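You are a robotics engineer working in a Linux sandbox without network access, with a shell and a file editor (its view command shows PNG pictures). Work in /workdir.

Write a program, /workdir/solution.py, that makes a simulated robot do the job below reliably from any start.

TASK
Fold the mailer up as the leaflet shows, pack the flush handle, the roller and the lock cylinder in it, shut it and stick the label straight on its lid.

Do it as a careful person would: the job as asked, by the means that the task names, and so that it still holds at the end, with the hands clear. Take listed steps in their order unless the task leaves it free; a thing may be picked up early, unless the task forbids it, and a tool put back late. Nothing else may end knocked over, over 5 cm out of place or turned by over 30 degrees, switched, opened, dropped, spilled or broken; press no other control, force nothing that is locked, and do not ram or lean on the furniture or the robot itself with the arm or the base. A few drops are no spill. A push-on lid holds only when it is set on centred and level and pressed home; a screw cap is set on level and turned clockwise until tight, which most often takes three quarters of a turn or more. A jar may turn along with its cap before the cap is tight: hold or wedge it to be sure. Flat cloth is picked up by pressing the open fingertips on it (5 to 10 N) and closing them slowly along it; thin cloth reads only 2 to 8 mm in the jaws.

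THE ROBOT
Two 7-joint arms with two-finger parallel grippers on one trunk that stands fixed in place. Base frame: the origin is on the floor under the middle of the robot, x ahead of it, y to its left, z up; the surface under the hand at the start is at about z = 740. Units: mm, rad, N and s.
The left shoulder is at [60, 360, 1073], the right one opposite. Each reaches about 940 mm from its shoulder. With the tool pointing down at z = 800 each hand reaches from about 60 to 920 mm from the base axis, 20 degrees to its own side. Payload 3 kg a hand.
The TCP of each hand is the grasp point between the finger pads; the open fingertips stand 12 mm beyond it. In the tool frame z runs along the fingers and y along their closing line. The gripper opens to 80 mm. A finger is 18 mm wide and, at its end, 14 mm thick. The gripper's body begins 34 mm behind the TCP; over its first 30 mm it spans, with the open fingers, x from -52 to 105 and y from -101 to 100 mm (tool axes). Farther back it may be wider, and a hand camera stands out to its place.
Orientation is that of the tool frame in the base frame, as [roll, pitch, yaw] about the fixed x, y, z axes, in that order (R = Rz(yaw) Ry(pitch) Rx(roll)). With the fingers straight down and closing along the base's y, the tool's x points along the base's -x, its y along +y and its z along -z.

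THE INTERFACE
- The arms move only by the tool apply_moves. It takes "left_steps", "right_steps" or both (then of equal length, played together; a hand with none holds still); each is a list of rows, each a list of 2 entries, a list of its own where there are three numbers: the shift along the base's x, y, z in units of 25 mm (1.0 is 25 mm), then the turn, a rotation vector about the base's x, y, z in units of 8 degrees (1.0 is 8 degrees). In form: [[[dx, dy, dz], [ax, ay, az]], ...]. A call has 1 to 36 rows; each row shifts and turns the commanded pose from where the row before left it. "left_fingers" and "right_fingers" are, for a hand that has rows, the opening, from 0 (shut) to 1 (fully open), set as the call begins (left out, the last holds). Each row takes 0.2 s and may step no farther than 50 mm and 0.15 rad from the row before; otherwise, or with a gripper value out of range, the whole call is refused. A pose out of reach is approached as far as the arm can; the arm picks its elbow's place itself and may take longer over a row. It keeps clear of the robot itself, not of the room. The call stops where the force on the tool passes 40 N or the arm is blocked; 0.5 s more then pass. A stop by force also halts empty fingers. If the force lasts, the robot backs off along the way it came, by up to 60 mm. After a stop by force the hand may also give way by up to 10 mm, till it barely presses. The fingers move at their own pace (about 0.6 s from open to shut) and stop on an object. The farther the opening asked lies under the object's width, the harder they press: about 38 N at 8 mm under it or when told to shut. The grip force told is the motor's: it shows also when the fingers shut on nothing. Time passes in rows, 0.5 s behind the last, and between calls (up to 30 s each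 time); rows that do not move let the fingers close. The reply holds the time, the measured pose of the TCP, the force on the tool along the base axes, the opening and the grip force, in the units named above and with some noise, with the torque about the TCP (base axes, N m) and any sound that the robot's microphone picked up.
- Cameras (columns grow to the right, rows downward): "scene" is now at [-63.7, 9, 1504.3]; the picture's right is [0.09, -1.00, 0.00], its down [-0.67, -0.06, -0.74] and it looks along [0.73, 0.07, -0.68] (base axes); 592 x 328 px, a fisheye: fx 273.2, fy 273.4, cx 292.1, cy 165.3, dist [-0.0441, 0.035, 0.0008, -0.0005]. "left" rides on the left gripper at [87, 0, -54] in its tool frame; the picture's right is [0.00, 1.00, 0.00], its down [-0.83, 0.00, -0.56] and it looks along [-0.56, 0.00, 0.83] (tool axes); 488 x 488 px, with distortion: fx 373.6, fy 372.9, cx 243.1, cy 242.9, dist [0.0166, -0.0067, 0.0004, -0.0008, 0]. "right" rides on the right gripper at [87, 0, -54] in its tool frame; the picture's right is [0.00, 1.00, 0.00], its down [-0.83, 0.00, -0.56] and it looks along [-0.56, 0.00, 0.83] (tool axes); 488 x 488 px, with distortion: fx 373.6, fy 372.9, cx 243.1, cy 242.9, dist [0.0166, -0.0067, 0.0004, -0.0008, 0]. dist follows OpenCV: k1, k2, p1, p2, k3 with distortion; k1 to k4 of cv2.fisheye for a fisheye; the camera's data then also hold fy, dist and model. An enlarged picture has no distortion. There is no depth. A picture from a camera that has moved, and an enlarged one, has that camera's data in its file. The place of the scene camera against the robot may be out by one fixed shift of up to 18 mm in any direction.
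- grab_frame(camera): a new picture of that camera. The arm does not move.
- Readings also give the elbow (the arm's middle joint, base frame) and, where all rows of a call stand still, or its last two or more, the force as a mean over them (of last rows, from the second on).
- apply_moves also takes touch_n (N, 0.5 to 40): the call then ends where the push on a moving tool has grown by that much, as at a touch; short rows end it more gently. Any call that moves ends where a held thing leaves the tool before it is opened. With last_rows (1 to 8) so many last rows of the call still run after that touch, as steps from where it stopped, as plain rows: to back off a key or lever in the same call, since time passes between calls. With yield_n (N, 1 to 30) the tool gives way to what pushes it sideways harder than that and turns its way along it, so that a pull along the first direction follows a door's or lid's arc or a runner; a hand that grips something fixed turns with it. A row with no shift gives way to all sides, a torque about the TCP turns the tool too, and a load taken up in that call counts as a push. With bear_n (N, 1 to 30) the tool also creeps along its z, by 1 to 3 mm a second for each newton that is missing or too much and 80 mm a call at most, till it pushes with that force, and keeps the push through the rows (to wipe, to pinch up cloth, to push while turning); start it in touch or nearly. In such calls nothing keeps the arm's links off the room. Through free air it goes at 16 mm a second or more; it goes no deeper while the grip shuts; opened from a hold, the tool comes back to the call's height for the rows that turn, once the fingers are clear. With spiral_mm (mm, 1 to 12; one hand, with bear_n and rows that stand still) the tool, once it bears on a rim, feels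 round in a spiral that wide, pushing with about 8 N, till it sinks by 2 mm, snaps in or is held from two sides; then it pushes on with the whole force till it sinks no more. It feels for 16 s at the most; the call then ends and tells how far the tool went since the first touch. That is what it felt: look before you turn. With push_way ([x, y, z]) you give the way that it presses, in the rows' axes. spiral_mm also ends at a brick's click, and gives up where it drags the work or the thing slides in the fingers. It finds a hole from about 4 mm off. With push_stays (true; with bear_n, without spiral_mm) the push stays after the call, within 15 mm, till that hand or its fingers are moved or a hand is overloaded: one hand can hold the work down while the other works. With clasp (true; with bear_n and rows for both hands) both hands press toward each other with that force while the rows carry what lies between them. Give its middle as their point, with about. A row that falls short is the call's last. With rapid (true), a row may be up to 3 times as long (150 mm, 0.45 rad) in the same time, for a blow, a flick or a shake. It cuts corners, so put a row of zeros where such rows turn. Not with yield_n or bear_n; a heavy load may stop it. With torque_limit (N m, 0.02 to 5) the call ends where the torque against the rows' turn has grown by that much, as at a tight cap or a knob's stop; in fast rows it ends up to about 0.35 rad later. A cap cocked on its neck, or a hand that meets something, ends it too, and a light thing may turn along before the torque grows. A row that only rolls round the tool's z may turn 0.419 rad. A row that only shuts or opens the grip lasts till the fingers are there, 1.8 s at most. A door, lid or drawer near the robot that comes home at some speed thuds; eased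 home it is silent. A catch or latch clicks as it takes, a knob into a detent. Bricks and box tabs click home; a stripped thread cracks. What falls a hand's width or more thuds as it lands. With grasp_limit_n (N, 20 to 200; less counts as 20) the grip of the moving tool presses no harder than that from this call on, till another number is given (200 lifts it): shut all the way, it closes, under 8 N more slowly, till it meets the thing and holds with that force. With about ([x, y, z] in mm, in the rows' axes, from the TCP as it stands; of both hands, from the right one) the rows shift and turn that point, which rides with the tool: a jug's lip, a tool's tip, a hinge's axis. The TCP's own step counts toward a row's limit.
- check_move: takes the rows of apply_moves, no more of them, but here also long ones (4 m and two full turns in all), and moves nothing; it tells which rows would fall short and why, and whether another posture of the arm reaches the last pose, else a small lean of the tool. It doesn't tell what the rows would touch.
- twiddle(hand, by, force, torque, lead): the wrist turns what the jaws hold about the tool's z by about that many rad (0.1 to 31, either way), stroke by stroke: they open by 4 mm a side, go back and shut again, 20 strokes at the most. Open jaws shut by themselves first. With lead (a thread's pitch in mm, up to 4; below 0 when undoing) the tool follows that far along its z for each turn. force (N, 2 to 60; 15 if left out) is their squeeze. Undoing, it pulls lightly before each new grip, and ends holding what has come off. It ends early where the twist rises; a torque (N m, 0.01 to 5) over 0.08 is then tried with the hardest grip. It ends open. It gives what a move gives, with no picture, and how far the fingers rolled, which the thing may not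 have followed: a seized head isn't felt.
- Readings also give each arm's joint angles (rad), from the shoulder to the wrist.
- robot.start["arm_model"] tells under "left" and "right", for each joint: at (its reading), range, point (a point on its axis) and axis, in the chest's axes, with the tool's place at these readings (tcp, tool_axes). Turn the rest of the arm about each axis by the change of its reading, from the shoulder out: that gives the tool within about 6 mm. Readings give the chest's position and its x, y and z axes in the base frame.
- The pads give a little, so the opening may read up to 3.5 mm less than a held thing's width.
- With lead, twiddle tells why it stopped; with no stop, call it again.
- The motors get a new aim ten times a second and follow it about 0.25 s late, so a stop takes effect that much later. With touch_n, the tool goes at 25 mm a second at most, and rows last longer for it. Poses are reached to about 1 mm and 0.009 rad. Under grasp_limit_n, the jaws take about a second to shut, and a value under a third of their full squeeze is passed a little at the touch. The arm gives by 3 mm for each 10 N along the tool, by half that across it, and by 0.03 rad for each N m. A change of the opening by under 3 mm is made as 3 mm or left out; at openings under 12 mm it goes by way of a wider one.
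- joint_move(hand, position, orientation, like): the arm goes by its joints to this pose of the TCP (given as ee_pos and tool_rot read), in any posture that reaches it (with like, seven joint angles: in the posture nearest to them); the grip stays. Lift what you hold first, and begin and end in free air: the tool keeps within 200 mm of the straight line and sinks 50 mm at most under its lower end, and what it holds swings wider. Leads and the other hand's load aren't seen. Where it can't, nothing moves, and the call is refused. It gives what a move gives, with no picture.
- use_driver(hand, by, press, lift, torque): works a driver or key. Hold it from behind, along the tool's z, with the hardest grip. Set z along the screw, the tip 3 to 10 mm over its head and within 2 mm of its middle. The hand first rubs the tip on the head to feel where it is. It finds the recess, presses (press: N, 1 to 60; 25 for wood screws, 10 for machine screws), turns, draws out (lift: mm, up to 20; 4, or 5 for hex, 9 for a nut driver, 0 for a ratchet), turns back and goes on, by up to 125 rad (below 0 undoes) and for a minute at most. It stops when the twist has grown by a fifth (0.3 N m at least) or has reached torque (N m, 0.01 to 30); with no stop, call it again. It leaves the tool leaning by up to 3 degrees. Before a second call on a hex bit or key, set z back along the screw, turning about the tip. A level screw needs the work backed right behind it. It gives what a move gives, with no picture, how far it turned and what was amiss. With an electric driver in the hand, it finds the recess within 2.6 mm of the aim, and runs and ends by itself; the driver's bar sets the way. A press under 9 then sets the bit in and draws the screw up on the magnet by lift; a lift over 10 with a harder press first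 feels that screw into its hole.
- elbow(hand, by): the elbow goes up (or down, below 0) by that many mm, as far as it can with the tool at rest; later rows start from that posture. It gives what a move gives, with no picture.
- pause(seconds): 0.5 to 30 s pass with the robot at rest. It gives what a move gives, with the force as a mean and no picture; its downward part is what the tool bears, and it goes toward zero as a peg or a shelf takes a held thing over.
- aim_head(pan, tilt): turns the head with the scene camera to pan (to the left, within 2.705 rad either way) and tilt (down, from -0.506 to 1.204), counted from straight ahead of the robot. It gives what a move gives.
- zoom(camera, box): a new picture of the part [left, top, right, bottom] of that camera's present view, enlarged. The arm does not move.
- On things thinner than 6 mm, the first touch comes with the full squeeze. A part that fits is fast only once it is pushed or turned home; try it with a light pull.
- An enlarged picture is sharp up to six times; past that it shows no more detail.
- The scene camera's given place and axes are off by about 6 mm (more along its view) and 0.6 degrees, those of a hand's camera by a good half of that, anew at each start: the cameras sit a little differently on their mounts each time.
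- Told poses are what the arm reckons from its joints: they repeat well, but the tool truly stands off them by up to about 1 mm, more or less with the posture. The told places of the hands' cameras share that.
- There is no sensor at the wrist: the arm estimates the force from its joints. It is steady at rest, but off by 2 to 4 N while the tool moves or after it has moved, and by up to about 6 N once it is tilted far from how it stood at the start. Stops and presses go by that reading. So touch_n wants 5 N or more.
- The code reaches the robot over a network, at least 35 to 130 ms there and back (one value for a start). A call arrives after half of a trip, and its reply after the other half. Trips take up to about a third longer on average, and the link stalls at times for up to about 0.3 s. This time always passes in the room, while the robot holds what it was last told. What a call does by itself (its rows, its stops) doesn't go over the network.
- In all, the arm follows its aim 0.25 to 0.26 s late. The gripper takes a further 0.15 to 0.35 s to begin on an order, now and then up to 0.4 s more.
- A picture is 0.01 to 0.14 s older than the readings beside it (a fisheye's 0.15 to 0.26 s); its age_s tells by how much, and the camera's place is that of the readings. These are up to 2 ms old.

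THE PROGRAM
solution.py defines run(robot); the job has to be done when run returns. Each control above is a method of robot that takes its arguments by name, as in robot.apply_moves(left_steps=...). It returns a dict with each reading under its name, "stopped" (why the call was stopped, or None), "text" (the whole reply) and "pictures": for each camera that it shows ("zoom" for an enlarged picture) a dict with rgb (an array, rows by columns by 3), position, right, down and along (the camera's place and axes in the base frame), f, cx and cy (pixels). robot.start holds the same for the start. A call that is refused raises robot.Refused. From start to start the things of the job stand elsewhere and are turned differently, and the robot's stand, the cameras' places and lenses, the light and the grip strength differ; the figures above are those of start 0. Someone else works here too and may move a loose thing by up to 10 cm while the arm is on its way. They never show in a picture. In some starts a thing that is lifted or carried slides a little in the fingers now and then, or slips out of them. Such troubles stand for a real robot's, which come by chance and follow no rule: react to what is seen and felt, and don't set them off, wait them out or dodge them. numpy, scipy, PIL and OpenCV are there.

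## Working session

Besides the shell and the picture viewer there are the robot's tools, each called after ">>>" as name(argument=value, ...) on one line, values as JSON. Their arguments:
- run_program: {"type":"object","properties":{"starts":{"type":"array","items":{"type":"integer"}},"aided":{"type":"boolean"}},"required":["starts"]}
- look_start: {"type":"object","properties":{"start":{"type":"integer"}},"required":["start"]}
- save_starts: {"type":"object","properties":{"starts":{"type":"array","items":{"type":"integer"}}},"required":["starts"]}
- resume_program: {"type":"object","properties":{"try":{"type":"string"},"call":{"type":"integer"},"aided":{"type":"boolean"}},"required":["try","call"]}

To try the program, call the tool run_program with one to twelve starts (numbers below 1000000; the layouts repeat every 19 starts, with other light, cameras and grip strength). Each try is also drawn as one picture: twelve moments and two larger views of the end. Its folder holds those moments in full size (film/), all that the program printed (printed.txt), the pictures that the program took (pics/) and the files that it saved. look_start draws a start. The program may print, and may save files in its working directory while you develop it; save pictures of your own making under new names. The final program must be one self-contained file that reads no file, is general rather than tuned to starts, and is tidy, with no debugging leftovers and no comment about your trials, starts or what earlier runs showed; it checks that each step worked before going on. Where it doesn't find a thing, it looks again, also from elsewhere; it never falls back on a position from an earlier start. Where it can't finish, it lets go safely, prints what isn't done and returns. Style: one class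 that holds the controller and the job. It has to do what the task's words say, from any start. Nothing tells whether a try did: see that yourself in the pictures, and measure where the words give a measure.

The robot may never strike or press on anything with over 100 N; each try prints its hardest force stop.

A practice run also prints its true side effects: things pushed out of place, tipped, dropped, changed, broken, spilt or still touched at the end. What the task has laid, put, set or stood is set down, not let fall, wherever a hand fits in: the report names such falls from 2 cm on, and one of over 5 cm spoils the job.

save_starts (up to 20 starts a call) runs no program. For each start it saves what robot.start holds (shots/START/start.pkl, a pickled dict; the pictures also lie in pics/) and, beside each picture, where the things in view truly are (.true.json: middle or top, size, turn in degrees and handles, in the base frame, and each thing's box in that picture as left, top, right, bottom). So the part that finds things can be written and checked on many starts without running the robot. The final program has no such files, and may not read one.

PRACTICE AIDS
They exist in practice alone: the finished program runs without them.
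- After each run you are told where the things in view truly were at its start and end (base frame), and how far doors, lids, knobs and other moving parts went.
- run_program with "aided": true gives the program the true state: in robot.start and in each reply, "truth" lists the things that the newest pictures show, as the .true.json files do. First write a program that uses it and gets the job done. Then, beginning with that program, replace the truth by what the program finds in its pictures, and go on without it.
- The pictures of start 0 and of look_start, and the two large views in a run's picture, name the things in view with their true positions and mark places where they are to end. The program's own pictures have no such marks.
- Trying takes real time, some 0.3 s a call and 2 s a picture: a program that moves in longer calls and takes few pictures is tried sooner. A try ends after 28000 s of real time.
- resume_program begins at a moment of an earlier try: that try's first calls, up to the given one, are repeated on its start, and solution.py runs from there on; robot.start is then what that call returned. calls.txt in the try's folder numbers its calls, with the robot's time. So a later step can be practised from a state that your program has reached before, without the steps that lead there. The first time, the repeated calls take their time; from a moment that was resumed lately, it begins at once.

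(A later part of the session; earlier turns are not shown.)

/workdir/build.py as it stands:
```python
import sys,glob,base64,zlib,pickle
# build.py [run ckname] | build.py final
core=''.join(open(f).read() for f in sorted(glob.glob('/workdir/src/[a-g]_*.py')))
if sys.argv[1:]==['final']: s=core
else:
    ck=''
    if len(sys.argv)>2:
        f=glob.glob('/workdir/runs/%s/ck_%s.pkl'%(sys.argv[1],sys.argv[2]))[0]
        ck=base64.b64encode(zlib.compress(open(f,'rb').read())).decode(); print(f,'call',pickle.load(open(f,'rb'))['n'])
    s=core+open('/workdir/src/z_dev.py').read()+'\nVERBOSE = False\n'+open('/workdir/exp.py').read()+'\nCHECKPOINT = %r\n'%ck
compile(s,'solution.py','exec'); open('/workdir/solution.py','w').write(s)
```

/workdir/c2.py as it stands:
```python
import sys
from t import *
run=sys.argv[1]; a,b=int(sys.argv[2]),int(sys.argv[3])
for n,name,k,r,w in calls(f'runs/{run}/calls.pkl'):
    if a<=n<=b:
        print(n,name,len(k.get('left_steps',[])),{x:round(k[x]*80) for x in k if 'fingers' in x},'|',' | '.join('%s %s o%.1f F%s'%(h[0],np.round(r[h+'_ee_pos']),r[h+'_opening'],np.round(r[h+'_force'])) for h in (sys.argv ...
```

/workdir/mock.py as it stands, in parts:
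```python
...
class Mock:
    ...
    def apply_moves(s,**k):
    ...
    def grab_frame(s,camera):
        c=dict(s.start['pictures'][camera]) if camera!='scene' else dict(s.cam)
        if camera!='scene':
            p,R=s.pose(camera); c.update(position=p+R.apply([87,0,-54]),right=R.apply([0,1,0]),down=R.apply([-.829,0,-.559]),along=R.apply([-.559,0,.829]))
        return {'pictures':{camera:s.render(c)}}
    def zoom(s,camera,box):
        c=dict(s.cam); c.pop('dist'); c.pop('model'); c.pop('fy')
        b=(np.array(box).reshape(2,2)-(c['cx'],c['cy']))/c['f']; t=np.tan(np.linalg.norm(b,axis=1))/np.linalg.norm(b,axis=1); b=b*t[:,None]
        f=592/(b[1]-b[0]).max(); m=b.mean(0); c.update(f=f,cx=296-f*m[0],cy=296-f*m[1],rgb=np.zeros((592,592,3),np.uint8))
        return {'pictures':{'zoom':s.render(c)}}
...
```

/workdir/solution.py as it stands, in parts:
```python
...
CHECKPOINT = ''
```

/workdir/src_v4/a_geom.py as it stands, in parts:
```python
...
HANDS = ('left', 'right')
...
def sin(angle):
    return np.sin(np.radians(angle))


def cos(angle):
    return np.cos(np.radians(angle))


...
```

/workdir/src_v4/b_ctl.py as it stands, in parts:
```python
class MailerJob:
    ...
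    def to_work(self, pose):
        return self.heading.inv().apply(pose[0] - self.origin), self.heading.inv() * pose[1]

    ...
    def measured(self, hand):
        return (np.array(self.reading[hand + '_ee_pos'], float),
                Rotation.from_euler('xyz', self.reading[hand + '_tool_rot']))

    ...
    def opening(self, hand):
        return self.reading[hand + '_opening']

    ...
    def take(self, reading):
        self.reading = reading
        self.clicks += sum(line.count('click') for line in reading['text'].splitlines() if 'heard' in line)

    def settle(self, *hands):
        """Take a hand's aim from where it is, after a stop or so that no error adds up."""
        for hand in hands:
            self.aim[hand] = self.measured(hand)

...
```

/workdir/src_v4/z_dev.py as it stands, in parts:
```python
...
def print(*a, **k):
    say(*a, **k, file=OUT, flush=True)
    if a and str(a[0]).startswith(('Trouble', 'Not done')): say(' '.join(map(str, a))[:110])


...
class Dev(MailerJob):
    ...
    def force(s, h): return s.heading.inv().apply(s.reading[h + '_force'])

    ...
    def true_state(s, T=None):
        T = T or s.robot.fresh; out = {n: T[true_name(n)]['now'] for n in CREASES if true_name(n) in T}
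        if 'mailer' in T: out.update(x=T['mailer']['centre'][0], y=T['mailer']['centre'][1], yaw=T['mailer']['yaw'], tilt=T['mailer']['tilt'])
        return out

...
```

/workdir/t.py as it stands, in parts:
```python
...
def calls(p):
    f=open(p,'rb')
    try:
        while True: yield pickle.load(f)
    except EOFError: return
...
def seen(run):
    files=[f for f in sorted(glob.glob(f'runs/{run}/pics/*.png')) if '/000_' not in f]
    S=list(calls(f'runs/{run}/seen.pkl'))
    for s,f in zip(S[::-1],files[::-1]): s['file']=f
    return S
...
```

```bash
cd /workdir && cat > e3.py <<'EOF'
from t import *
S=list(calls('runs/093_start30/seen.pkl'))
for s in S:
    if 300<s['view']['n']<400:
        print(s['view']['n'],[ (k,v.get('now')) for k,v in s['truth'].items() if 'mailer' in k and 'now' in v]); 
print(S[-8]['truth'].keys()); print([v for k,v in S[-20]['truth'].items() if 'inner' in k or k=='mailer'])
for n,name,k,r,w in calls('runs/093_start30/calls.pkl'):
    if n in (300,302,373): print(r['text'][:1200])
EOF
python3 e3.py; python3 c2.py 093_start30 294 304 right;  python3 c2.py 093_start30 364 375 left; python3 c2.py 093_start50 280 320 right | grep roll_side
```

```text
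308 [('mailer right lid wing', 0.3), ('mailer left inner wall', 74.3), ('mailer left lid wing', -1.0), ('mailer left wall top', 6.2), ('mailer right wall top', 79.8), ('mailer right back ear', 89.5), ('mailer right outer wall', 89.6)]
312 [('mailer right wall top', 79.8), ('mailer right front ear', 89.5), ('mailer right inner wall', 99.4), ('mailer right outer wall', 89.6), ('mailer right back ear', 89.5), ('mailer front wall', 87.8), ('mailer right lid wing', 0.3), ('mailer lid', -1.5), ('mailer back wall', 88.7), ('mailer tuck flap', -0.2)]
353 [('mailer right lid wing', 0.3), ('mailer left lid wing', -1.0), ('mailer left wall top', 36.6), ('mailer right wall top', 79.6), ('mailer left inner wall', 82.2), ('mailer right back ear', 89.5), ('mailer right outer wall', 89.6)]
356 [('mailer right wall top', 79.6), ('mailer right front ear', 89.5), ('mailer right inner wall', 99.6), ('mailer right outer wall', 89.6), ('mailer right back ear', 89.5), ('mailer front wall', 89.9), ('mailer right lid wing', 0.3), ('mailer lid', -1.0), ('mailer back wall', 86.7), ('mailer tuck flap', -0.2)]
380 [('mailer right lid wing', 0.3), ('mailer left lid wing', -0.9), ('mailer right wall top', 79.5), ('mailer right back ear', 89.5), ('mailer right outer wall', 89.6), ('mailer left wall top', 87.8), ('mailer right inner wall', 99.7)]
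383 [('mailer right wall top', 79.5), ('mailer right front ear', 89.5), ('mailer right inner wall', 99.7), ('mailer right outer wall', 89.6), ('mailer right back ear', 89.5), ('mailer right lid wing', 0.3), ('mailer front wall', 90.0), ('mailer lid', -0.8), ('mailer back wall', 89.2), ('mailer tuck flap', -0.1)]
dict_keys(['mailer', 'flush handle', 'mailer inside', 'roller', 'lock cylinder', 'label', 'label feeder', 'folded blue work t-shirt', 'mailer right wall top', 'mailer right back ear', 'mailer right outer wall', 'mailer left wall top', 'mailer right inner wall', 'mailer right lid wing', 'mailer right front ear'])
[{'name': 'mailer', 'centre': [420.0, -25.0, 741.0], 'size': [216.0, 113.0, 3.0], 'yaw': -94.0, 'tilt': 0, 'foot_top_z': [740.0, 743.0]}, {'name': 'mailer right inner wall', 'centre': [412.0, -126.0, 773.0], 'handles': [[412.0, -125.0, 752.0]], 'moves': 'turns', 'axis': [-1.0, 0.07, 0.0], 'pivot': [412.0, -126.0, 802.0], 'now': 100.2, 'shut_open': [90.0, 0.0]}]
time: 619.8
left_ee_pos: [452.9, 96.2, 775.6]
left_tool_rot: [-3.138, 0.176, 2.77]
left_force: [1.0, 0.3, 1.1]
left_mean force: [0.8, 0.31, 1.11]
left_torque: [-0.02, 0.04, -0.04]
left_opening: 2.5
left_finger_force: 42.7
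left_joint angles: [-0.752, 1.065, 1.157, 2.4, -1.695, 0.866, 1.267]
left_elbow: [325.0, 505.0, 1197.1]
right_ee_pos: [432.1, -127.5, 769.5]
right_tool_rot: [3.135, 0.01, -3.139]
right_force: [-3.2, -5.9, 30.8]
right_mean force: [-2.55, -4.79, 25.32]
right_still pressing with: 30
right_torque: [0.39, -0.05, -0.11]
right_opening: 13.7
right_finger_force: 2.7
right_joint angles: [-0.855, 1.141, 1.201, 2.433, -1.559, 1.005, 1.494]
right_elbow: [315.1, -535.9, 1177.0]
right joints allow a turn about the tool's z of: [0.524, -5.061]
chest position: [-0.6, 0.0, 1072.9]
chest axes: [[1.0, 0.0, 0.0005], [0.0, 1.0, 0.0], [-0.0005, 0.0, 1.0]]
head pan, tilt: [-0.099, 0.949]
stops so far: 1, the hardest at 40 N
time: 623.3
left_ee_pos: [452.7, 96.5, 775.9]
left_tool_rot: [-3.138, 0.175, 2.772]
left_force: [1.8, 1.7, 0.2]
left_mean force: [1.99, 1.25, 0.02]
left_torque: [-0.13, 0.03, -0.09]
left_opening: 2.5
left_finger_force: 43.5
left_joint angles: [-0.754, 1.063, 1.159, 2.4, -1.691, 0.867, 1.269]
left_elbow: [325.1, 505.0, 1198.1]
right_ee_pos: [432.5, -128.5, 768.4]
right_tool_rot: [3.141, 0.014, 3.136]
right_force: [-2.6, -4.6, 26.1]
right_mean force: [-2.6, -4.56, 23.73]
right_still pressing with: 26
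right_torque: [0.19, 0.04, -0.12]
right_opening: 10.6
right_finger_force: 3.4
right_joint angles: [-0.848, 1.133, 1.196, 2.431, -1.557, 1.002, 1.504]
right_elbow: [315.0, -533.9, 1180.1]
right joints allow a turn about the tool's z of: [0.524, -5.061]
chest position: [-0.5, 0.0, 1072.9]
chest axes: [[1.0, 0.0, 0.0004], [0.0, 1.0, 0.0], [-0.0004, 0.0, 1.0]]
head pan, tilt: [-0.099, 0.949]
heard: click, click
stops so far: 2, the hardest at 40 N
time: 752.6
left_ee_pos: [430.0, 80.5, 767.7]
left_tool_rot: [3.14, 0.007, 3.054]
left_force: [-1.7, 7.1, 26.5]
left_mean force: [-1.67, 6.74, 24.68]
left_still pressing with: 26
left_torque: [0.02, -0.16, -0.1]
left_opening: 11.2
left_finger_force: 5.6
left_joint angles: [-0.696, 1.143, 1.185, 2.351, -1.515, 1.007, 1.47]
left_elbow: [340.0, 494.0, 1176.2]
right_ee_pos: [365.0, -87.2, 789.7]
right_tool_rot: [-3.14, 0.515, -1.658]
right_force: [0.1, -3.7, -0.4]
right_mean force: [0.02, -3.94, -0.6]
right_torque: [0.18, 0.16, -0.1]
right_opening: 2.8
right_finger_force: 42.9
right_joint angles: [1.227, 0.311, -0.459, 2.601, 1.913, 0.475, -2.522]
right_elbow: [150.9, -215.0, 1350.9]
left joints allow a turn about the tool's z of: [5.061, -0.524]
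chest position: [-0.5, 0.0, 1072.9]
chest axes: [[1.0, 0.0, 0.0005], [0.0, 1.0, 0.0], [-0.0005, 0.0, 1.0]]
head pan, tilt: [-0.099, 0.949]
heard: click, click
stops so far: 7, the hardest at 40 N
294 apply_moves 3 {'right_fingers': 17} | r [ 431. -126.  777.] o17.6 F[3. 4. 1.]  roll_side:1616 < fold_right_side:1640
295 apply_moves 3 {'right_fingers': 12} | r [ 431. -128.  775.] o12.3 F[2. 2. 0.]  roll_side:1616 < fold_right_side:1640
296 apply_moves 0 {'right_fingers': 12} | r [ 431. -129.  771.] o11.8 F[ 0. -0.  2.] stopped in row 4 (right hand): the held thing left roll_side:1619 < fold_right_side:1640
297 apply_moves 0 {'right_fingers': 0} | r [ 432. -130.  771.] o8.7 F[-3. -6. 19.]  roll_side:1619 < fold_right_side:1640
298 apply_moves 0 {'right_fingers': 10} | r [ 432. -128.  770.] o11.2 F[-3. -2. 25.]  roll_side:1619 < fold_right_side:1640
299 apply_moves 0 {'right_fingers': 0} | r [ 432. -130.  770.] o9.0 F[-1. -1.  2.] stopped in row 1 (right hand): the force on the to roll_side:1619 < fold_right_side:1640
300 apply_moves 0 {'right_fingers': 13} | r [ 432. -128.  770.] o13.7 F[-3. -6. 31.]  roll_side:1619 < fold_right_side:1640
301 apply_moves 0 {'right_fingers': 0} | r [ 432. -129.  770.] o9.0 F[-0. -2.  1.] stopped in row 2 (right hand): the force on the to roll_side:1619 < fold_right_side:1640
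302 apply_moves 0 {'right_fingers': 10} | r [ 432. -128.  768.] o10.6 F[-3. -5. 26.]  roll_side:1619 < fold_right_side:1640
303 apply_moves 3 {'right_fingers': 24} | r [ 432. -129.  769.] o23.5 F[-0. -2.  4.]  roll_side:1625 < fold_right_side:1640
304 apply_moves 4 {} | r [ 432. -130.  833.] o23.5 F[-1.  1.  0.]  roll_side:1626 < fold_right_side:1640
364 apply_moves 6 {'left_fingers': 44} | l [429.  78. 816.] o44.0 F[-1. -1.  2.]  roll_side:1611 < fold_left_side:1649
365 apply_moves 10 {} | l [428.  66. 798.] o44.0 F[1. 1. 1.]  roll_side:1612 < fold_left_side:1649
366 apply_moves 3 {'left_fingers': 37} | l [429.  68. 790.] o37.2 F[-0.  1.  2.]  roll_side:1616 < fold_left_side:1649
367 apply_moves 3 {'left_fingers': 30} | l [429.  72. 783.] o28.0 F[2. 2. 1.]  roll_side:1616 < fold_left_side:1649
368 apply_moves 3 {'left_fingers': 23} | l [429.  76. 779.] o21.3 F[1. 1. 2.]  roll_side:1616 < fold_left_side:1649
369 apply_moves 3 {'left_fingers': 17} | l [429.  78. 777.] o15.7 F[0. 1. 2.]  roll_side:1616 < fold_left_side:1649
370 apply_moves 3 {'left_fingers': 12} | l [430.  81. 776.] o11.5 F[2. 1. 1.]  roll_side:1616 < fold_left_side:1649
371 apply_moves 10 {'left_fingers': 12} | l [430.  81. 770.] o12.3 F[-1.  5. 20.]  roll_side:1619 < fold_left_side:1649
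372 apply_moves 10 {'left_fingers': 0} | l [430.  81. 770.] o9.0 F[-1. 10. 19.]  roll_side:1619 < fold_left_side:1649
373 apply_moves 10 {'left_fingers': 10} | l [430.  80. 768.] o11.2 F[-2.  7. 26.]  roll_side:1619 < fold_left_side:1649
374 apply_moves 3 {'left_fingers': 24} | l [430.  80. 768.] o24.1 F[2. 2. 4.]  roll_side:1625 < fold_left_side:1649
375 apply_moves 4 {} | l [429.  81. 831.] o24.1 F[ 2. -1.  1.]  roll_side:1626 < fold_left_side:1649
301 apply_moves 7 {'right_fingers': 80} | r [ 422. -206.  851.] o79.6 F[-1.  2. -1.]  roll_side:1608 < fold_right_side:1640
302 apply_moves 6 {} | r [ 423. -162.  785.] o79.6 F[-3.  0.  2.]  roll_side:1609 < fold_right_side:1640
303 apply_moves 14 {} | r [425. -91. 827.] o80.0 F[-1. -1.  0.]  roll_side:1610 < fold_right_side:1640
304 apply_moves 6 {'right_fingers': 44} | r [ 424. -106.  815.] o44.0 F[-2.  1.  2.]  roll_side:1611 < fold_right_side:1640
305 apply_moves 10 {} | r [424. -94. 798.] o44.4 F[-2.  0.  4.]  roll_side:1612 < fold_right_side:1640
306 apply_moves 3 {'right_fingers': 37} | r [424. -96. 790.] o37.2 F[-1.  2.  1.]  roll_side:1616 < fold_right_side:1640
307 apply_moves 3 {'right_fingers': 30} | r [ 424. -100.  783.] o30.8 F[1. 3. 2.]  roll_side:1616 < fold_right_side:1640
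308 apply_moves 3 {'right_fingers': 23} | r [ 424. -102.  780.] o24.0 F[0. 6. 2.]  roll_side:1616 < fold_right_side:1640
309 apply_moves 3 {'right_fingers': 17} | r [ 424. -106.  778.] o18.4 F[1. 4. 2.]  roll_side:1616 < fold_right_side:1640
310 apply_moves 3 {'right_fingers': 12} | r [ 424. -109.  776.] o13.6 F[1. 5. 0.]  roll_side:1616 < fold_right_side:1640
311 apply_moves 0 {'right_fingers': 12} | r [ 425. -109.  771.] o13.2 F[-3. -2. 19.]  roll_side:1619 < fold_right_side:1640
312 apply_moves 0 {'right_fingers': 0} | r [ 425. -110.  770.] o8.8 F[-1. -3. 18.]  roll_side:1619 < fold_right_side:1640
313 apply_moves 0 {'right_fingers': 10} | r [ 425. -109.  770.] o12.0 F[-1. -4. 25.]  roll_side:1619 < fold_right_side:1640
314 apply_moves 0 {'right_fingers': 0} | r [ 425. -109.  770.] o11.2 F[-1. -5. 31.]  roll_side:1619 < fold_right_side:1640
315 apply_moves 0 {'right_fingers': 13} | r [ 425. -109.  770.] o13.2 F[ 1. -1. 26.]  roll_side:1619 < fold_right_side:1640
316 apply_moves 0 {'right_fingers': 0} | r [ 425. -110.  769.] o10.0 F[-2. -5. 21.]  roll_side:1619 < fold_right_side:1640
317 apply_moves 0 {'right_fingers': 10} | r [ 425. -110.  769.] o10.0 F[-2. -6. 24.]  roll_side:1619 < fold_right_side:1640
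318 apply_moves 0 {'right_fingers': 0} | r [ 425. -110.  769.] o10.0 F[-2. -5. 31.]  roll_side:1619 < fold_right_side:1640
319 apply_moves 0 {'right_fingers': 13} | r [ 425. -108.  768.] o13.2 F[-1. -2. 30.]  roll_side:1619 < fold_right_side:1640
320 apply_moves 3 {'right_fingers': 24} | r [ 425. -109.  768.] o24.4 F[ 1.  2. 10.]  roll_side:1625 < fold_right_side:1640
```

```bash
cd /workdir && cat > exp.py <<'EOF'
def tab(j, tag, hand='right', cams=('scene', 'right')):
    t = {}
    for c in cams:
        j.robot.grab_frame(camera=c); t.update(j.true_state())
    o, p, i = (t.get(hand + ' ' + n, np.nan) for n in ('outer', 'top', 'inner'))
    x = 108.3 + 59 * cos(o) + 6.9 * cos(o + p) + 60 * cos(o + p + i); z = 1.5 + 59 * sin(o) + 6.9 * sin(o + p) + 60 * sin(o + p + i)
    say('[%d] %s o%.1f t%.1f i%.1f tab(%.1f %.1f) front %.1f back %.1f fe %.1f be %.1f tilt %s' % (j.robot.n, tag, o, p, i, x, z, *(t.get(n, np.nan) for n in ('front', 'back', hand + ' front ear', hand + ' back ear')), t.get('tilt')),
        j.to_work(j.measured(hand))[0].round(1), 'w', j.opening(hand), j.force(hand).round(), 'clicks', j.clicks, (j.reading['stopped'] or '')[15:60])
def bear(j, push, opening, n=10, hand='right', **k):
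    j.take(j.robot.apply_moves(**{hand + '_steps': [[[0] * 3] * 2] * n, hand + '_fingers': opening / 80}, bear_n=push, push_stays=True, **k))
    tab(j, 'bear %d w%s' % (push, opening), hand)
def script(j):
    j.state.update(x=452., y=-36.)
    S = pickle.loads(zlib.decompress(base64.b64decode(CHECKPOINT)))
    j.settle(*HANDS); j.clicks = 0
    tab(j, 'start')
    bear(j, 20, 12); j.robot.zoom(camera='right', box=[150, 150, 340, 340])
    bear(j, 20, 0); j.robot.zoom(camera='right', box=[150, 150, 340, 340])
    bear(j, 26, 10); j.robot.zoom(camera='right', box=[150, 150, 340, 340])
    bear(j, 26, 14)
    bear(j, 10, 0)
    bear(j, 20, 0)
    bear(j, 28, 0)
    bear(j, 28, 0)
EOF
python3 build.py 093_start27 11
```

```text
/workdir/runs/093_start27/ck_11.pkl call 290
```

>>> resume_program(try="093_start27", call=327, aided=true)

```text
start 27: the program ran to its end; ended at 716 s after 29 calls; force stops 0; side effects: sp box left dust is still touched; sp box left back ear is still touched; sp box right side is still touched; sp box right inner is still touched; sp box right roll is still touched; picture: runs/094_start27/film.png
truly, at the start (base frame, mm): mailer middle [393.0, -132.0, 741.0], turned -101.0 degrees; flush handle middle [630.0, 128.0, 748.0], turned -118.0 degrees; mailer inside top [397.0, -133.0, 743.0], turned -101.0 degrees; roller middle [360.0, 135.0, 748.0], turned 61.0 degrees; lock cylinder middle [544.0, 58.0, 747.0], turned -77.0 degrees; label middle [609.0, -498.0, 815.0], turned -80.0 degrees; mailer right back ear middle [451.0, -276.0, 741.0], turned to 0.0 degrees (shut 90.0, open 0.0); mailer right inner wall middle [353.0, -331.0, 741.0], turned to 0.0 degrees (shut 90.0, open 0.0); mailer right wall top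 middle [360.0, -300.0, 741.0], turned to 0.0 degrees (shut 90.0, open 0.0); mailer right lid wing middle [538.0, -282.0, 741.0], turned to 0.0 degrees (shut 90.0, open 0.0); mailer right outer wall middle [366.0, -267.0, 741.0], turned to 0.0 degrees (shut 90.0, open 0.0); mailer left lid wing middle [585.0, -50.0, 741.0], turned to 0.0 degrees (shut 90.0, open 0.0); mailer left back ear middle [502.0, -22.0, 741.0], turned to 0.0 degrees (shut 90.0, open 0.0); mailer left inner wall middle [434.0, 67.0, 741.0], turned to 0.0 degrees (shut 90.0, open 0.0); mailer left wall top middle [427.0, 35.0, 741.0], turned to 0.0 degrees (shut 90.0, open 0.0); mailer back wall middle [478.0, -149.0, 741.0], turned to -0.0 degrees (shut 90.0, open 0.0)
truly, at the end (base frame, mm): mailer middle [461.0, -34.0, 741.0], turned -90.0 degrees; flush handle middle [697.0, 190.0, 748.0], turned -60.0 degrees; mailer inside top [465.0, -34.0, 743.0], turned -90.0 degrees; roller middle [361.0, 207.0, 748.0], turned 60.0 degrees; lock cylinder middle [774.0, 203.0, 747.0], turned -60.0 degrees; mailer right outer wall middle [461.0, -142.0, 771.0], turned to 90.1 degrees (shut 90.0, open 0.0); mailer right inner wall middle [461.0, -136.0, 774.0], turned to 110.7 degrees (shut 90.0, open 0.0); mailer right front ear middle [426.0, -139.0, 773.0], turned to 89.7 degrees (shut 90.0, open 0.0); mailer right wall top middle [461.0, -139.0, 802.0], turned to 69.3 degrees (shut 90.0, open 0.0); mailer left outer wall middle [461.0, 104.0, 742.0], turned to 0.6 degrees (shut 90.0, open 0.0); mailer left inner wall middle [461.0, 168.0, 749.0], turned to 15.2 degrees (shut 90.0, open 0.0); mailer left lid wing middle [522.0, 84.0, 856.0], turned to -7.1 degrees (shut 90.0, open 0.0); mailer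 front wall middle [401.0, -34.0, 771.0], turned to 82.6 degrees (shut 90.0, open 0.0); mailer back wall middle [518.0, -34.0, 771.0], turned to 89.9 degrees (shut 90.0, open 0.0); mailer lid middle [520.0, -34.0, 855.0], turned to -2.0 degrees (shut 90.0, open 0.0); mailer tuck flap middle [523.0, -34.0, 936.0], turned to -0.0 degrees (shut 90.0, open 0.0)
truly, parts that move: mailer right back ear turns from 90 (shut) to 0 (open) degrees: 0 at the start, 0 to 146.6 on the way, 90 at the end; mailer right inner wall turns from 90 (shut) to 0 (open) degrees: 0 at the start, 0 to 154.3 on the way, 110.7 at the end; mailer right wall top turns from 90 (shut) to 0 (open) degrees: 0 at the start, 0 to 69.3 on the way, 69.3 at the end; mailer right lid wing turns from 90 (shut) to 0 (open) degrees: 0 at the start, 0 to 0.4 on the way, 0.3 at the end; mailer right outer wall turns from 90 (shut) to 0 (open) degrees: 0 at the start, -6.1 to 90.5 on the way, 90.1 at the end; mailer left lid wing turns from 90 (shut) to 0 (open) degrees: 0 at the start, -7.1 to 1.2 on the way, -7.1 at the end; mailer left back ear turns from 90 (shut) to 0 (open) degrees: 0 at the start, 0 to 144.2 on the way, 68 at the end; mailer left inner wall turns from 90 (shut) to 0 (open) degrees: 0 at the start, 0 to 15.6 on the way, 15.2 at the end
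[292] start o90.4 t47.7 i123.5 tab(94.0 5.8) front 79.9 back 89.2 fe 89.9 be 90.0 tilt 0 [106.6  -6.7  36.3] w 14.0 [-5.  1.  3.] clicks 0 
[295] bear 20 w12 o90.4 t51.5 i122.0 tab(96.1 5.1) front 80.7 back 89.3 fe 89.9 be nan tilt 0 [106.6  -6.7  31.2] w 13.2 [-0. -0. 21.] clicks 0 
[299] bear 20 w0 o90.5 t58.1 i121.3 tab(101.8 4.1) front 81.3 back 89.4 fe 90.0 be nan tilt 0 [108.6  -6.6  31. ] w 8.8 [ 5. -4. 22.] clicks 0 
[303] bear 26 w10 o90.3 t66.6 i111.4 tab(99.9 3.2) front 82.2 back 89.5 fe 89.8 be nan tilt 0 [108.   -6.5  30. ] w 10.6 [ 5. -3. 25.] clicks 0 
[307] bear 26 w14 o90.4 t69.3 i106.5 tab(97.4 3.0) front 82.6 back 89.6 fe 90.1 be nan tilt 0 [107.3  -6.4  29.5] w 13.9 [ 4. -3. 26.] clicks 0 
[310] bear 10 w0 o90.0 t69.3 i110.7 tab(101.8 2.9) front 82.6 back 89.8 fe 89.6 be nan tilt 0 [108.4  -6.5  29.9] w 9.0 [ 2. -2.  9.] clicks 0 
[313] bear 20 w0 o90.0 t69.3 i110.8 tab(102.0 2.9) front 82.6 back 89.8 fe 89.6 be nan tilt 0 [108.3  -6.4  29.9] w 9.0 [ 1. -1. 20.] clicks 0 
[316] bear 28 w0 o90.1 t69.3 i110.8 tab(101.9 2.9) front 82.6 back 89.9 fe 89.6 be nan tilt 0 [108.2  -6.3  29.9] w 9.0 [ 3. -2. 29.] clicks 0 
[319] bear 28 w0 o90.1 t69.3 i110.7 tab(101.8 2.9) front 82.6 back 89.9 fe 89.7 be nan tilt 0 [108.1  -6.3  29.9] w 9.0 [ 3. -2. 29.] clicks 0
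```

```bash
cd /workdir
python3 - <<'EOF'
s=open('exp.py').read()
s=s[:s.index("    bear(j, 20, 12)")]+'''    bear(j, 20, 12)
    bear(j, 30, 13)
    for w in (10, 9.5, 9, 8.5, 8, 7.5, 7, 13):
        bear(j, 30, w)
        if j.clicks: break
    bear(j, 30, 13)
'''
s=s.replace("'w', j.opening(hand),","'w', j.opening(hand), j.reading[hand + '_finger_force'],")
open('exp.py','w').write(s)
EOF
python3 build.py 093_start27 11
```

```text
/workdir/runs/093_start27/ck_11.pkl call 290
```

>>> resume_program(try="093_start27", call=327, aided=true)

```text
start 27: the program ran to its end; ended at 724 s after 35 calls; force stops 0; side effects: sp box left dust is still touched; sp box left back ear is still touched; sp box right side is still touched; sp box right roll is still touched; picture: runs/095_start27/film.png
truly, at the start (base frame, mm): mailer middle [393.0, -132.0, 741.0], turned -101.0 degrees; flush handle middle [630.0, 128.0, 748.0], turned -118.0 degrees; mailer inside top [397.0, -133.0, 743.0], turned -101.0 degrees; roller middle [360.0, 135.0, 748.0], turned 61.0 degrees; lock cylinder middle [544.0, 58.0, 747.0], turned -77.0 degrees; label middle [609.0, -498.0, 815.0], turned -80.0 degrees; mailer right back ear middle [451.0, -276.0, 741.0], turned to 0.0 degrees (shut 90.0, open 0.0); mailer right inner wall middle [353.0, -331.0, 741.0], turned to 0.0 degrees (shut 90.0, open 0.0); mailer right wall top middle [360.0, -300.0, 741.0], turned to 0.0 degrees (shut 90.0, open 0.0); mailer right lid wing middle [538.0, -282.0, 741.0], turned to 0.0 degrees (shut 90.0, open 0.0); mailer right outer wall middle [366.0, -267.0, 741.0], turned to 0.0 degrees (shut 90.0, open 0.0); mailer left lid wing middle [585.0, -50.0, 741.0], turned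 to 0.0 degrees (shut 90.0, open 0.0); mailer left back ear middle [502.0, -22.0, 741.0], turned to 0.0 degrees (shut 90.0, open 0.0); mailer left inner wall middle [434.0, 67.0, 741.0], turned to 0.0 degrees (shut 90.0, open 0.0); mailer left wall top middle [427.0, 35.0, 741.0], turned to 0.0 degrees (shut 90.0, open 0.0); mailer back wall middle [478.0, -149.0, 741.0], turned to -0.0 degrees (shut 90.0, open 0.0)
truly, at the end (base frame, mm): mailer middle [461.0, -34.0, 741.0], turned -90.0 degrees; flush handle middle [697.0, 190.0, 748.0], turned -60.0 degrees; mailer inside top [465.0, -34.0, 743.0], turned -90.0 degrees; roller middle [361.0, 207.0, 748.0], turned 60.0 degrees; mailer right outer wall middle [461.0, -142.0, 771.0], turned to 90.4 degrees (shut 90.0, open 0.0); mailer right inner wall middle [461.0, -135.0, 774.0], turned to 108.4 degrees (shut 90.0, open 0.0); mailer left back ear middle [494.0, 80.0, 770.0], turned to 68.4 degrees (shut 90.0, open 0.0); mailer right front ear middle [426.0, -139.0, 773.0], turned to 90.0 degrees (shut 90.0, open 0.0); mailer right wall top middle [461.0, -139.0, 802.0], turned to 69.3 degrees (shut 90.0, open 0.0); mailer left outer wall middle [461.0, 104.0, 742.0], turned to 0.6 degrees (shut 90.0, open 0.0); mailer left front ear middle [425.0, 75.0, 773.0], turned to 79.3 degrees (shut 90.0, open 0.0); mailer left wall top middle [461.0, 137.0, 742.0], turned to -1.0 degrees (shut 90.0, open 0.0); mailer left inner wall middle [461.0, 168.0, 749.0], turned to 15.2 degrees (shut 90.0, open 0.0); mailer front wall middle [401.0, -34.0, 771.0], turned to 82.6 degrees (shut 90.0, open 0.0); mailer back wall middle [518.0, -34.0, 771.0], turned to 89.9 degrees (shut 90.0, open 0.0); mailer lid middle [520.0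, -34.0, 855.0], turned to -2.0 degrees (shut 90.0, open 0.0)
truly, parts that move: mailer right back ear turns from 90 (shut) to 0 (open) degrees: 0 at the start, 0 to 90 on the way, 90 at the end; mailer right inner wall turns from 90 (shut) to 0 (open) degrees: 0 at the start, 0 to 123.7 on the way, 108.4 at the end; mailer right wall top turns from 90 (shut) to 0 (open) degrees: 0 at the start, 0 to 69.7 on the way, 69.3 at the end; mailer right lid wing turns from 90 (shut) to 0 (open) degrees: 0 at the start, 0 to 0 on the way, 0 at the end; mailer right outer wall turns from 90 (shut) to 0 (open) degrees: 0 at the start, 0 to 90.5 on the way, 90.4 at the end; mailer left lid wing turns from 90 (shut) to 0 (open) degrees: 0 at the start, 0 to 0 on the way, 0 at the end; mailer left back ear turns from 90 (shut) to 0 (open) degrees: 0 at the start, 0 to 68.4 on the way, 68.4 at the end; mailer left inner wall turns from 90 (shut) to 0 (open) degrees: 0 at the start, 0 to 15.3 on the way, 15.2 at the end
[292] start o90.4 t47.6 i123.6 tab(94.0 5.8) front 79.9 back 89.2 fe 89.9 be nan tilt 0 [106.6  -6.7  36.3] w 14.0 7.5 [-5.  1.  3.] clicks 0 
[295] bear 20 w12 o90.4 t51.7 i121.9 tab(96.2 5.1) front 80.7 back 89.3 fe 89.9 be nan tilt 0 [106.7  -6.7  31.2] w 13.2 5.0 [-1. -1. 22.] clicks 0 
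[298] bear 30 w13 o90.5 t64.9 i110.5 tab(97.2 3.5) front 81.8 back 89.4 fe 90.3 be nan tilt 0 [107.1  -6.5  30.2] w 13.0 0.4 [ 5. -5. 28.] clicks 0 
[301] bear 30 w10 o90.2 t69.1 i107.9 tab(98.7 3.0) front 82.5 back 89.4 fe 89.7 be nan tilt 0 [107.4  -6.4  29.8] w 11.8 5.0 [ 4. -4. 28.] clicks 0 
[304] bear 30 w9.5 o90.1 t69.3 i107.7 tab(98.7 3.0) front 82.6 back 89.5 fe 89.6 be nan tilt 0 [107.4  -6.3  29.8] w 11.6 4.9 [ 4. -2. 28.] clicks 0 
[307] bear 30 w9 o89.9 t69.5 i107.6 tab(98.8 3.0) front 82.6 back 89.6 fe 89.5 be nan tilt 0 [107.5  -6.2  29.8] w 11.3 8.4 [ 4. -1. 28.] clicks 0 
[310] bear 30 w8.5 o89.9 t69.6 i107.7 tab(99.0 3.0) front 82.6 back 89.6 fe 89.5 be nan tilt 0 [107.5  -6.2  29.8] w 11.2 10.6 [ 4. -2. 31.] clicks 0 
[313] bear 30 w8 o89.9 t69.6 i107.8 tab(99.1 3.0) front 82.6 back 89.7 fe 89.5 be nan tilt 0 [107.5  -6.1  29.8] w 11.1 10.7 [ 4. -2. 30.] clicks 0 
[316] bear 30 w7.5 o89.8 t69.7 i107.9 tab(99.3 3.0) front 82.6 back 89.8 fe 89.5 be nan tilt 0 [107.5  -6.   29.8] w 11.1 10.6 [ 4. -2. 31.] clicks 0 
[319] bear 30 w7 o89.8 t69.7 i108.1 tab(99.5 3.0) front 82.6 back 89.8 fe 89.5 be nan tilt 0 [107.5  -6.   29.8] w 10.6 13.9 [ 4. -2. 30.] clicks 0 
[322] bear 30 w13 o90.4 t69.3 i108.4 tab(99.4 2.9) front 82.6 back 89.9 fe 90.5 be 90.0 tilt 0 [106.6  -6.   29.6] w 12.7 0.3 [ 4. -1. 34.] clicks 0 
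[325] bear 30 w13 o90.4 t69.3 i108.4 tab(99.4 2.9) front 82.6 back 89.9 fe 90.0 be 90.0 tilt 0 [106.6  -5.9  29.6] w 12.7 0.5 [ 2. -0. 32.] clicks 0
```

```bash
cd /workdir && python3 - <<'EOF'
s=open('exp.py').read()
s=s[:s.index("    bear(j, 20, 12)")]+'''    bear(j, 20, 12)
    bear(j, 30, 13)
    for w in (9.5, 9, 8.5, 8):
        bear(j, 12, 13, 5)
        bear(j, 12, w, 8)
        bear(j, 30, w)
        bear(j, 30, 13, 5)
        if j.clicks: break
'''
open('exp.py','w').write(s)
EOF
python3 build.py 093_start27 11
```

```text
/workdir/runs/093_start27/ck_11.pkl call 290
```

>>> resume_program(try="093_start27", call=327, aided=true)

```text
start 27: the program ran to its end; ended at 718 s after 32 calls; force stops 0; side effects: sp box left dust is still touched; sp box left back ear is still touched; sp box right roll is still touched; picture: runs/096_start27/film.png
truly, at the start (base frame, mm): mailer middle [393.0, -132.0, 741.0], turned -101.0 degrees; flush handle middle [630.0, 128.0, 748.0], turned -118.0 degrees; mailer inside top [397.0, -133.0, 743.0], turned -101.0 degrees; roller middle [360.0, 135.0, 748.0], turned 61.0 degrees; lock cylinder middle [544.0, 58.0, 747.0], turned -77.0 degrees; label middle [609.0, -498.0, 815.0], turned -80.0 degrees; mailer right back ear middle [451.0, -276.0, 741.0], turned to 0.0 degrees (shut 90.0, open 0.0); mailer right inner wall middle [353.0, -331.0, 741.0], turned to 0.0 degrees (shut 90.0, open 0.0); mailer right wall top middle [360.0, -300.0, 741.0], turned to 0.0 degrees (shut 90.0, open 0.0); mailer right lid wing middle [538.0, -282.0, 741.0], turned to 0.0 degrees (shut 90.0, open 0.0); mailer right outer wall middle [366.0, -267.0, 741.0], turned to 0.0 degrees (shut 90.0, open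 0.0); mailer left lid wing middle [585.0, -50.0, 741.0], turned to 0.0 degrees (shut 90.0, open 0.0); mailer left back ear middle [502.0, -22.0, 741.0], turned to 0.0 degrees (shut 90.0, open 0.0); mailer left inner wall middle [434.0, 67.0, 741.0], turned to 0.0 degrees (shut 90.0, open 0.0); mailer left wall top middle [427.0, 35.0, 741.0], turned to 0.0 degrees (shut 90.0, open 0.0); mailer back wall middle [478.0, -149.0, 741.0], turned to -0.0 degrees (shut 90.0, open 0.0)
truly, at the end (base frame, mm): mailer middle [461.0, -34.0, 741.0], turned -90.0 degrees; flush handle middle [697.0, 190.0, 748.0], turned -60.0 degrees; mailer inside top [465.0, -34.0, 743.0], turned -90.0 degrees; roller middle [361.0, 207.0, 748.0], turned 60.0 degrees; mailer right inner wall middle [461.0, -136.0, 772.0], turned to 96.0 degrees (shut 90.0, open 0.0); mailer right outer wall middle [461.0, -142.0, 771.0], turned to 90.4 degrees (shut 90.0, open 0.0); mailer left back ear middle [494.0, 80.0, 770.0], turned to 68.6 degrees (shut 90.0, open 0.0); mailer right front ear middle [426.0, -139.0, 772.0], turned to 90.0 degrees (shut 90.0, open 0.0); mailer right wall top middle [461.0, -139.0, 801.0], turned to 84.4 degrees (shut 90.0, open 0.0); mailer left outer wall middle [460.0, 104.0, 742.0], turned to 0.6 degrees (shut 90.0, open 0.0); mailer left front ear middle [425.0, 75.0, 772.0], turned to 79.3 degrees (shut 90.0, open 0.0); mailer left wall top middle [460.0, 136.0, 742.0], turned to -1.0 degrees (shut 90.0, open 0.0); mailer left inner wall middle [460.0, 168.0, 749.0], turned to 15.2 degrees (shut 90.0, open 0.0); mailer front wall middle [401.0, -35.0, 771.0], turned to 83.6 degrees (shut 90.0, open 0.0); mailer back wall middle [518.0, -34.0, 771.0], turned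 to 89.4 degrees (shut 90.0, open 0.0); mailer lid middle [520.0, -34.0, 855.0], turned to -1.9 degrees (shut 90.0, open 0.0)
truly, parts that move: mailer right back ear turns from 90 (shut) to 0 (open) degrees: 0 at the start, 0 to 90.1 on the way, 89.8 at the end; mailer right inner wall turns from 90 (shut) to 0 (open) degrees: 0 at the start, 0 to 123.7 on the way, 96 at the end; mailer right wall top turns from 90 (shut) to 0 (open) degrees: 0 at the start, 0 to 84.4 on the way, 84.4 at the end; mailer right lid wing turns from 90 (shut) to 0 (open) degrees: 0 at the start, 0 to 0 on the way, 0 at the end; mailer right outer wall turns from 90 (shut) to 0 (open) degrees: 0 at the start, 0 to 90.5 on the way, 90.4 at the end; mailer left lid wing turns from 90 (shut) to 0 (open) degrees: 0 at the start, 0 to 0 on the way, 0 at the end; mailer left back ear turns from 90 (shut) to 0 (open) degrees: 0 at the start, 0 to 68.6 on the way, 68.6 at the end; mailer left inner wall turns from 90 (shut) to 0 (open) degrees: 0 at the start, 0 to 15.3 on the way, 15.2 at the end
[292] start o90.4 t47.7 i123.5 tab(94.0 5.8) front 79.9 back 89.2 fe 89.9 be nan tilt 0 [106.6  -6.7  36.3] w 14.0 7.5 [-5.  1.  3.] clicks 0 
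[295] bear 20 w12 o90.4 t51.3 i122.1 tab(96.0 5.1) front 80.7 back 89.3 fe 89.9 be nan tilt 0 [106.6  -6.7  31.3] w 13.2 5.2 [-1. -0. 18.] clicks 0 
[298] bear 30 w13 o90.3 t67.7 i107.4 tab(96.8 3.3) front 82.2 back 89.4 fe 90.1 be nan tilt 0 [106.8  -6.6  30.1] w 13.2 1.1 [ 2. -4. 29.] clicks 0 
[301] bear 12 w13 o90.0 t67.9 i107.8 tab(97.4 3.3) front 82.4 back 89.4 fe 89.6 be nan tilt 0 [107.1  -6.5  30. ] w 12.7 0.8 [-2. -1. 12.] clicks 0 
[304] bear 12 w9.5 o89.9 t68.1 i110.4 tab(100.3 3.1) front 82.4 back 89.4 fe 89.8 be nan tilt 0 [108.4  -6.4  30.2] w 10.5 4.5 [ 2. -2. 10.] clicks 0 
[307] bear 30 w9.5 o89.9 t69.6 i108.7 tab(100.1 2.9) front 82.6 back 89.6 fe 89.5 be nan tilt 0 [108.2  -6.3  29.9] w 10.6 4.3 [ 4. -2. 29.] clicks 0 
[310] bear 30 w13 o90.5 t69.2 i109.1 tab(100.1 2.9) front 82.6 back 89.6 fe 90.6 be 90.1 tilt 0 [107.2  -6.   29.6] w 13.7 0.0 [ 3. -1. 33.] clicks 0 
[313] bear 12 w13 o90.3 t68.8 i109.4 tab(100.0 3.0) front 82.6 back 89.6 fe 89.9 be 89.8 tilt 0 [107.5  -6.1  29.7] w 13.7 0.1 [ 1.  1. 12.] clicks 0 
[316] bear 12 w9 o90.0 t69.8 i110.2 tab(101.8 2.9) front 82.6 back 89.5 fe 89.6 be nan tilt 0 [108.7  -6.3  29.9] w 9.0 29.0 [-2.  0. -0.] clicks 0 8 (right hand): the held thing left the tool;
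[319] bear 30 w9 o90.3 t69.8 i110.3 tab(101.9 2.8) front 82.6 back 89.4 fe 89.9 be nan tilt 0 [108.2  -6.   29.9] w 9.0 29.5 [ 5. -4. 29.] clicks 0 
[322] bear 30 w13 o90.4 t84.1 i96.3 tab(101.9 1.2) front 83.5 back 89.4 fe 90.0 be nan tilt 0 [107.1  -5.7  28.2] w 13.0 0.1 [ 2. -5. 28.] clicks 2
```

```bash
cd /workdir && python3 - <<'EOF'
s=open('exp.py').read()
s=s[:s.index("    bear(j, 20, 12)")]+'''    bear(j, 20, 12)
    for k in range(4):
        for push, w in ((30, 13), (12, 13), (12, 0), (30, 0))[0 if k == 0 else 1:] + ((30, 13),):
            bear(j, push, w, 8)
        if j.clicks: break
'''
open('exp.py','w').write(s)
EOF
python3 build.py 093_start27 11
```

```text
/workdir/runs/093_start27/ck_11.pkl call 290
```

>>> resume_program(try="093_start27", call=327, aided=true)

```text
start 27: the program ran to its end; ended at 717 s after 32 calls; force stops 0; side effects: sp box left dust is still touched; sp box left back ear is still touched; sp box right roll is still touched; picture: runs/097_start27/film.png
truly, at the start (base frame, mm): mailer middle [393.0, -132.0, 741.0], turned -101.0 degrees; flush handle middle [630.0, 128.0, 748.0], turned -118.0 degrees; mailer inside top [397.0, -133.0, 743.0], turned -101.0 degrees; roller middle [360.0, 135.0, 748.0], turned 61.0 degrees; lock cylinder middle [544.0, 58.0, 747.0], turned -77.0 degrees; label middle [609.0, -498.0, 815.0], turned -80.0 degrees; mailer right back ear middle [451.0, -276.0, 741.0], turned to 0.0 degrees (shut 90.0, open 0.0); mailer right inner wall middle [353.0, -331.0, 741.0], turned to 0.0 degrees (shut 90.0, open 0.0); mailer right wall top middle [360.0, -300.0, 741.0], turned to 0.0 degrees (shut 90.0, open 0.0); mailer right lid wing middle [538.0, -282.0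, 741.0], turned to 0.0 degrees (shut 90.0, open 0.0); mailer right outer wall middle [366.0, -267.0, 741.0], turned to 0.0 degrees (shut 90.0, open 0.0); mailer left lid wing middle [585.0, -50.0, 741.0], turned to 0.0 degrees (shut 90.0, open 0.0); mailer left back ear middle [502.0, -22.0, 741.0], turned to 0.0 degrees (shut 90.0, open 0.0); mailer left inner wall middle [434.0, 67.0, 741.0], turned to 0.0 degrees (shut 90.0, open 0.0); mailer left wall top middle [427.0, 35.0, 741.0], turned to 0.0 degrees (shut 90.0, open 0.0); mailer back wall middle [478.0, -149.0, 741.0], turned to -0.0 degrees (shut 90.0, open 0.0)
truly, at the end (base frame, mm): mailer middle [461.0, -34.0, 741.0], turned -90.0 degrees; flush handle middle [697.0, 190.0, 748.0], turned -60.0 degrees; mailer inside top [465.0, -34.0, 743.0], turned -90.0 degrees; roller middle [361.0, 207.0, 748.0], turned 60.0 degrees; mailer right inner wall middle [462.0, -136.0, 772.0], turned to 92.7 degrees (shut 90.0, open 0.0); mailer right outer wall middle [462.0, -142.0, 771.0], turned to 90.5 degrees (shut 90.0, open 0.0); mailer left back ear middle [494.0, 80.0, 770.0], turned to 68.8 degrees (shut 90.0, open 0.0); mailer right front ear middle [427.0, -139.0, 772.0], turned to 90.1 degrees (shut 90.0, open 0.0); mailer right wall top middle [462.0, -138.0, 801.0], turned to 87.7 degrees (shut 90.0, open 0.0); mailer left outer wall middle [460.0, 104.0, 742.0], turned to 0.6 degrees (shut 90.0, open 0.0); mailer left front ear middle [425.0, 75.0, 772.0], turned to 79.3 degrees (shut 90.0, open 0.0); mailer left wall top middle [460.0, 137.0, 742.0], turned to -1.0 degrees (shut 90.0, open 0.0); mailer left inner wall middle [460.0, 168.0, 749.0], turned to 15.2 degrees (shut 90.0, open 0.0);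 mailer front wall middle [402.0, -35.0, 771.0], turned to 83.9 degrees (shut 90.0, open 0.0); mailer back wall middle [518.0, -34.0, 771.0], turned to 89.1 degrees (shut 90.0, open 0.0); mailer lid middle [521.0, -34.0, 855.0], turned to -1.9 degrees (shut 90.0, open 0.0)
truly, parts that move: mailer right back ear turns from 90 (shut) to 0 (open) degrees: 0 at the start, 0 to 0 on the way, 0 at the end; mailer right inner wall turns from 90 (shut) to 0 (open) degrees: 0 at the start, 0 to 123.7 on the way, 92.7 at the end; mailer right wall top turns from 90 (shut) to 0 (open) degrees: 0 at the start, 0 to 87.7 on the way, 87.7 at the end; mailer right lid wing turns from 90 (shut) to 0 (open) degrees: 0 at the start, 0 to 0 on the way, 0 at the end; mailer right outer wall turns from 90 (shut) to 0 (open) degrees: 0 at the start, 0 to 90.5 on the way, 90.5 at the end; mailer left lid wing turns from 90 (shut) to 0 (open) degrees: 0 at the start, 0 to 0 on the way, 0 at the end; mailer left back ear turns from 90 (shut) to 0 (open) degrees: 0 at the start, 0 to 68.8 on the way, 68.8 at the end; mailer left inner wall turns from 90 (shut) to 0 (open) degrees: 0 at the start, 0 to 15.3 on the way, 15.2 at the end
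[292] start o90.4 t47.7 i123.5 tab(94.0 5.8) front 79.9 back 89.2 fe 89.9 be nan tilt 0 [106.6  -6.7  36.3] w 14.0 7.5 [-5.  1.  3.] clicks 0 
[295] bear 20 w12 o90.4 t51.3 i122.1 tab(96.0 5.1) front 80.7 back 89.3 fe 89.9 be nan tilt 0 [106.6  -6.7  31.3] w 13.2 5.2 [-1. -0. 18.] clicks 0 
[298] bear 30 w13 o90.4 t64.9 i109.7 tab(96.4 3.6) front 81.8 back 89.3 fe 90.3 be nan tilt 0 [106.8  -6.6  30.2] w 13.6 0.1 [ 2. -3. 28.] clicks 0 
[301] bear 12 w13 o90.3 t54.9 i119.7 tab(97.0 4.7) front 82.0 back 89.3 fe 89.9 be nan tilt 0 [107.1  -5.2  31.1] w 12.9 1.1 [-0. -0.  6.] clicks 0 1 (right hand): the held thing left the tool;
[304] bear 12 w0 o90.5 t58.6 i120.8 tab(101.8 4.0) front 82.0 back 89.3 fe 90.0 be nan tilt 0 [108.5  -5.4  31.1] w 8.7 28.5 [ 5. -1. 12.] clicks 0 
[307] bear 30 w0 o90.4 t59.9 i119.6 tab(101.8 3.9) front 82.1 back 89.3 fe 90.0 be nan tilt 0 [108.3  -5.4  31. ] w 8.8 28.6 [ 6. -3. 29.] clicks 0 
[310] bear 30 w13 o90.5 t69.3 i107.2 tab(98.2 3.0) front 82.5 back 89.2 fe 90.1 be nan tilt 0 [107.1  -5.3  29.6] w 12.7 0.1 [ 6. -2. 31.] clicks 0 
[313] bear 12 w13 o90.4 t68.6 i107.8 tab(98.1 3.1) front 82.6 back 89.2 fe 90.1 be nan tilt 0 [107.4  -5.4  29.8] w 12.9 0.1 [ 1.  1. 10.] clicks 0 
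[316] bear 12 w0 o90.2 t74.9 i105.3 tab(101.8 2.3) front 82.9 back 89.0 fe 89.7 be nan tilt 0 [108.1  -5.3  29.6] w 9.1 29.0 [ 4. -0. 12.] clicks 0 
[319] bear 30 w0 o90.3 t74.8 i105.4 tab(101.8 2.3) front 83.0 back 89.1 fe 89.9 be nan tilt 0 [107.9  -5.2  29.5] w 9.1 29.1 [ 8. -3. 32.] clicks 0 
[322] bear 30 w13 o90.5 t87.6 i92.8 tab(101.8 0.7) front 83.9 back 89.1 fe 90.1 be nan tilt 0 [106.6  -5.4  27.8] w 13.2 0.0 [ 5. -0. 29.] clicks 2
```

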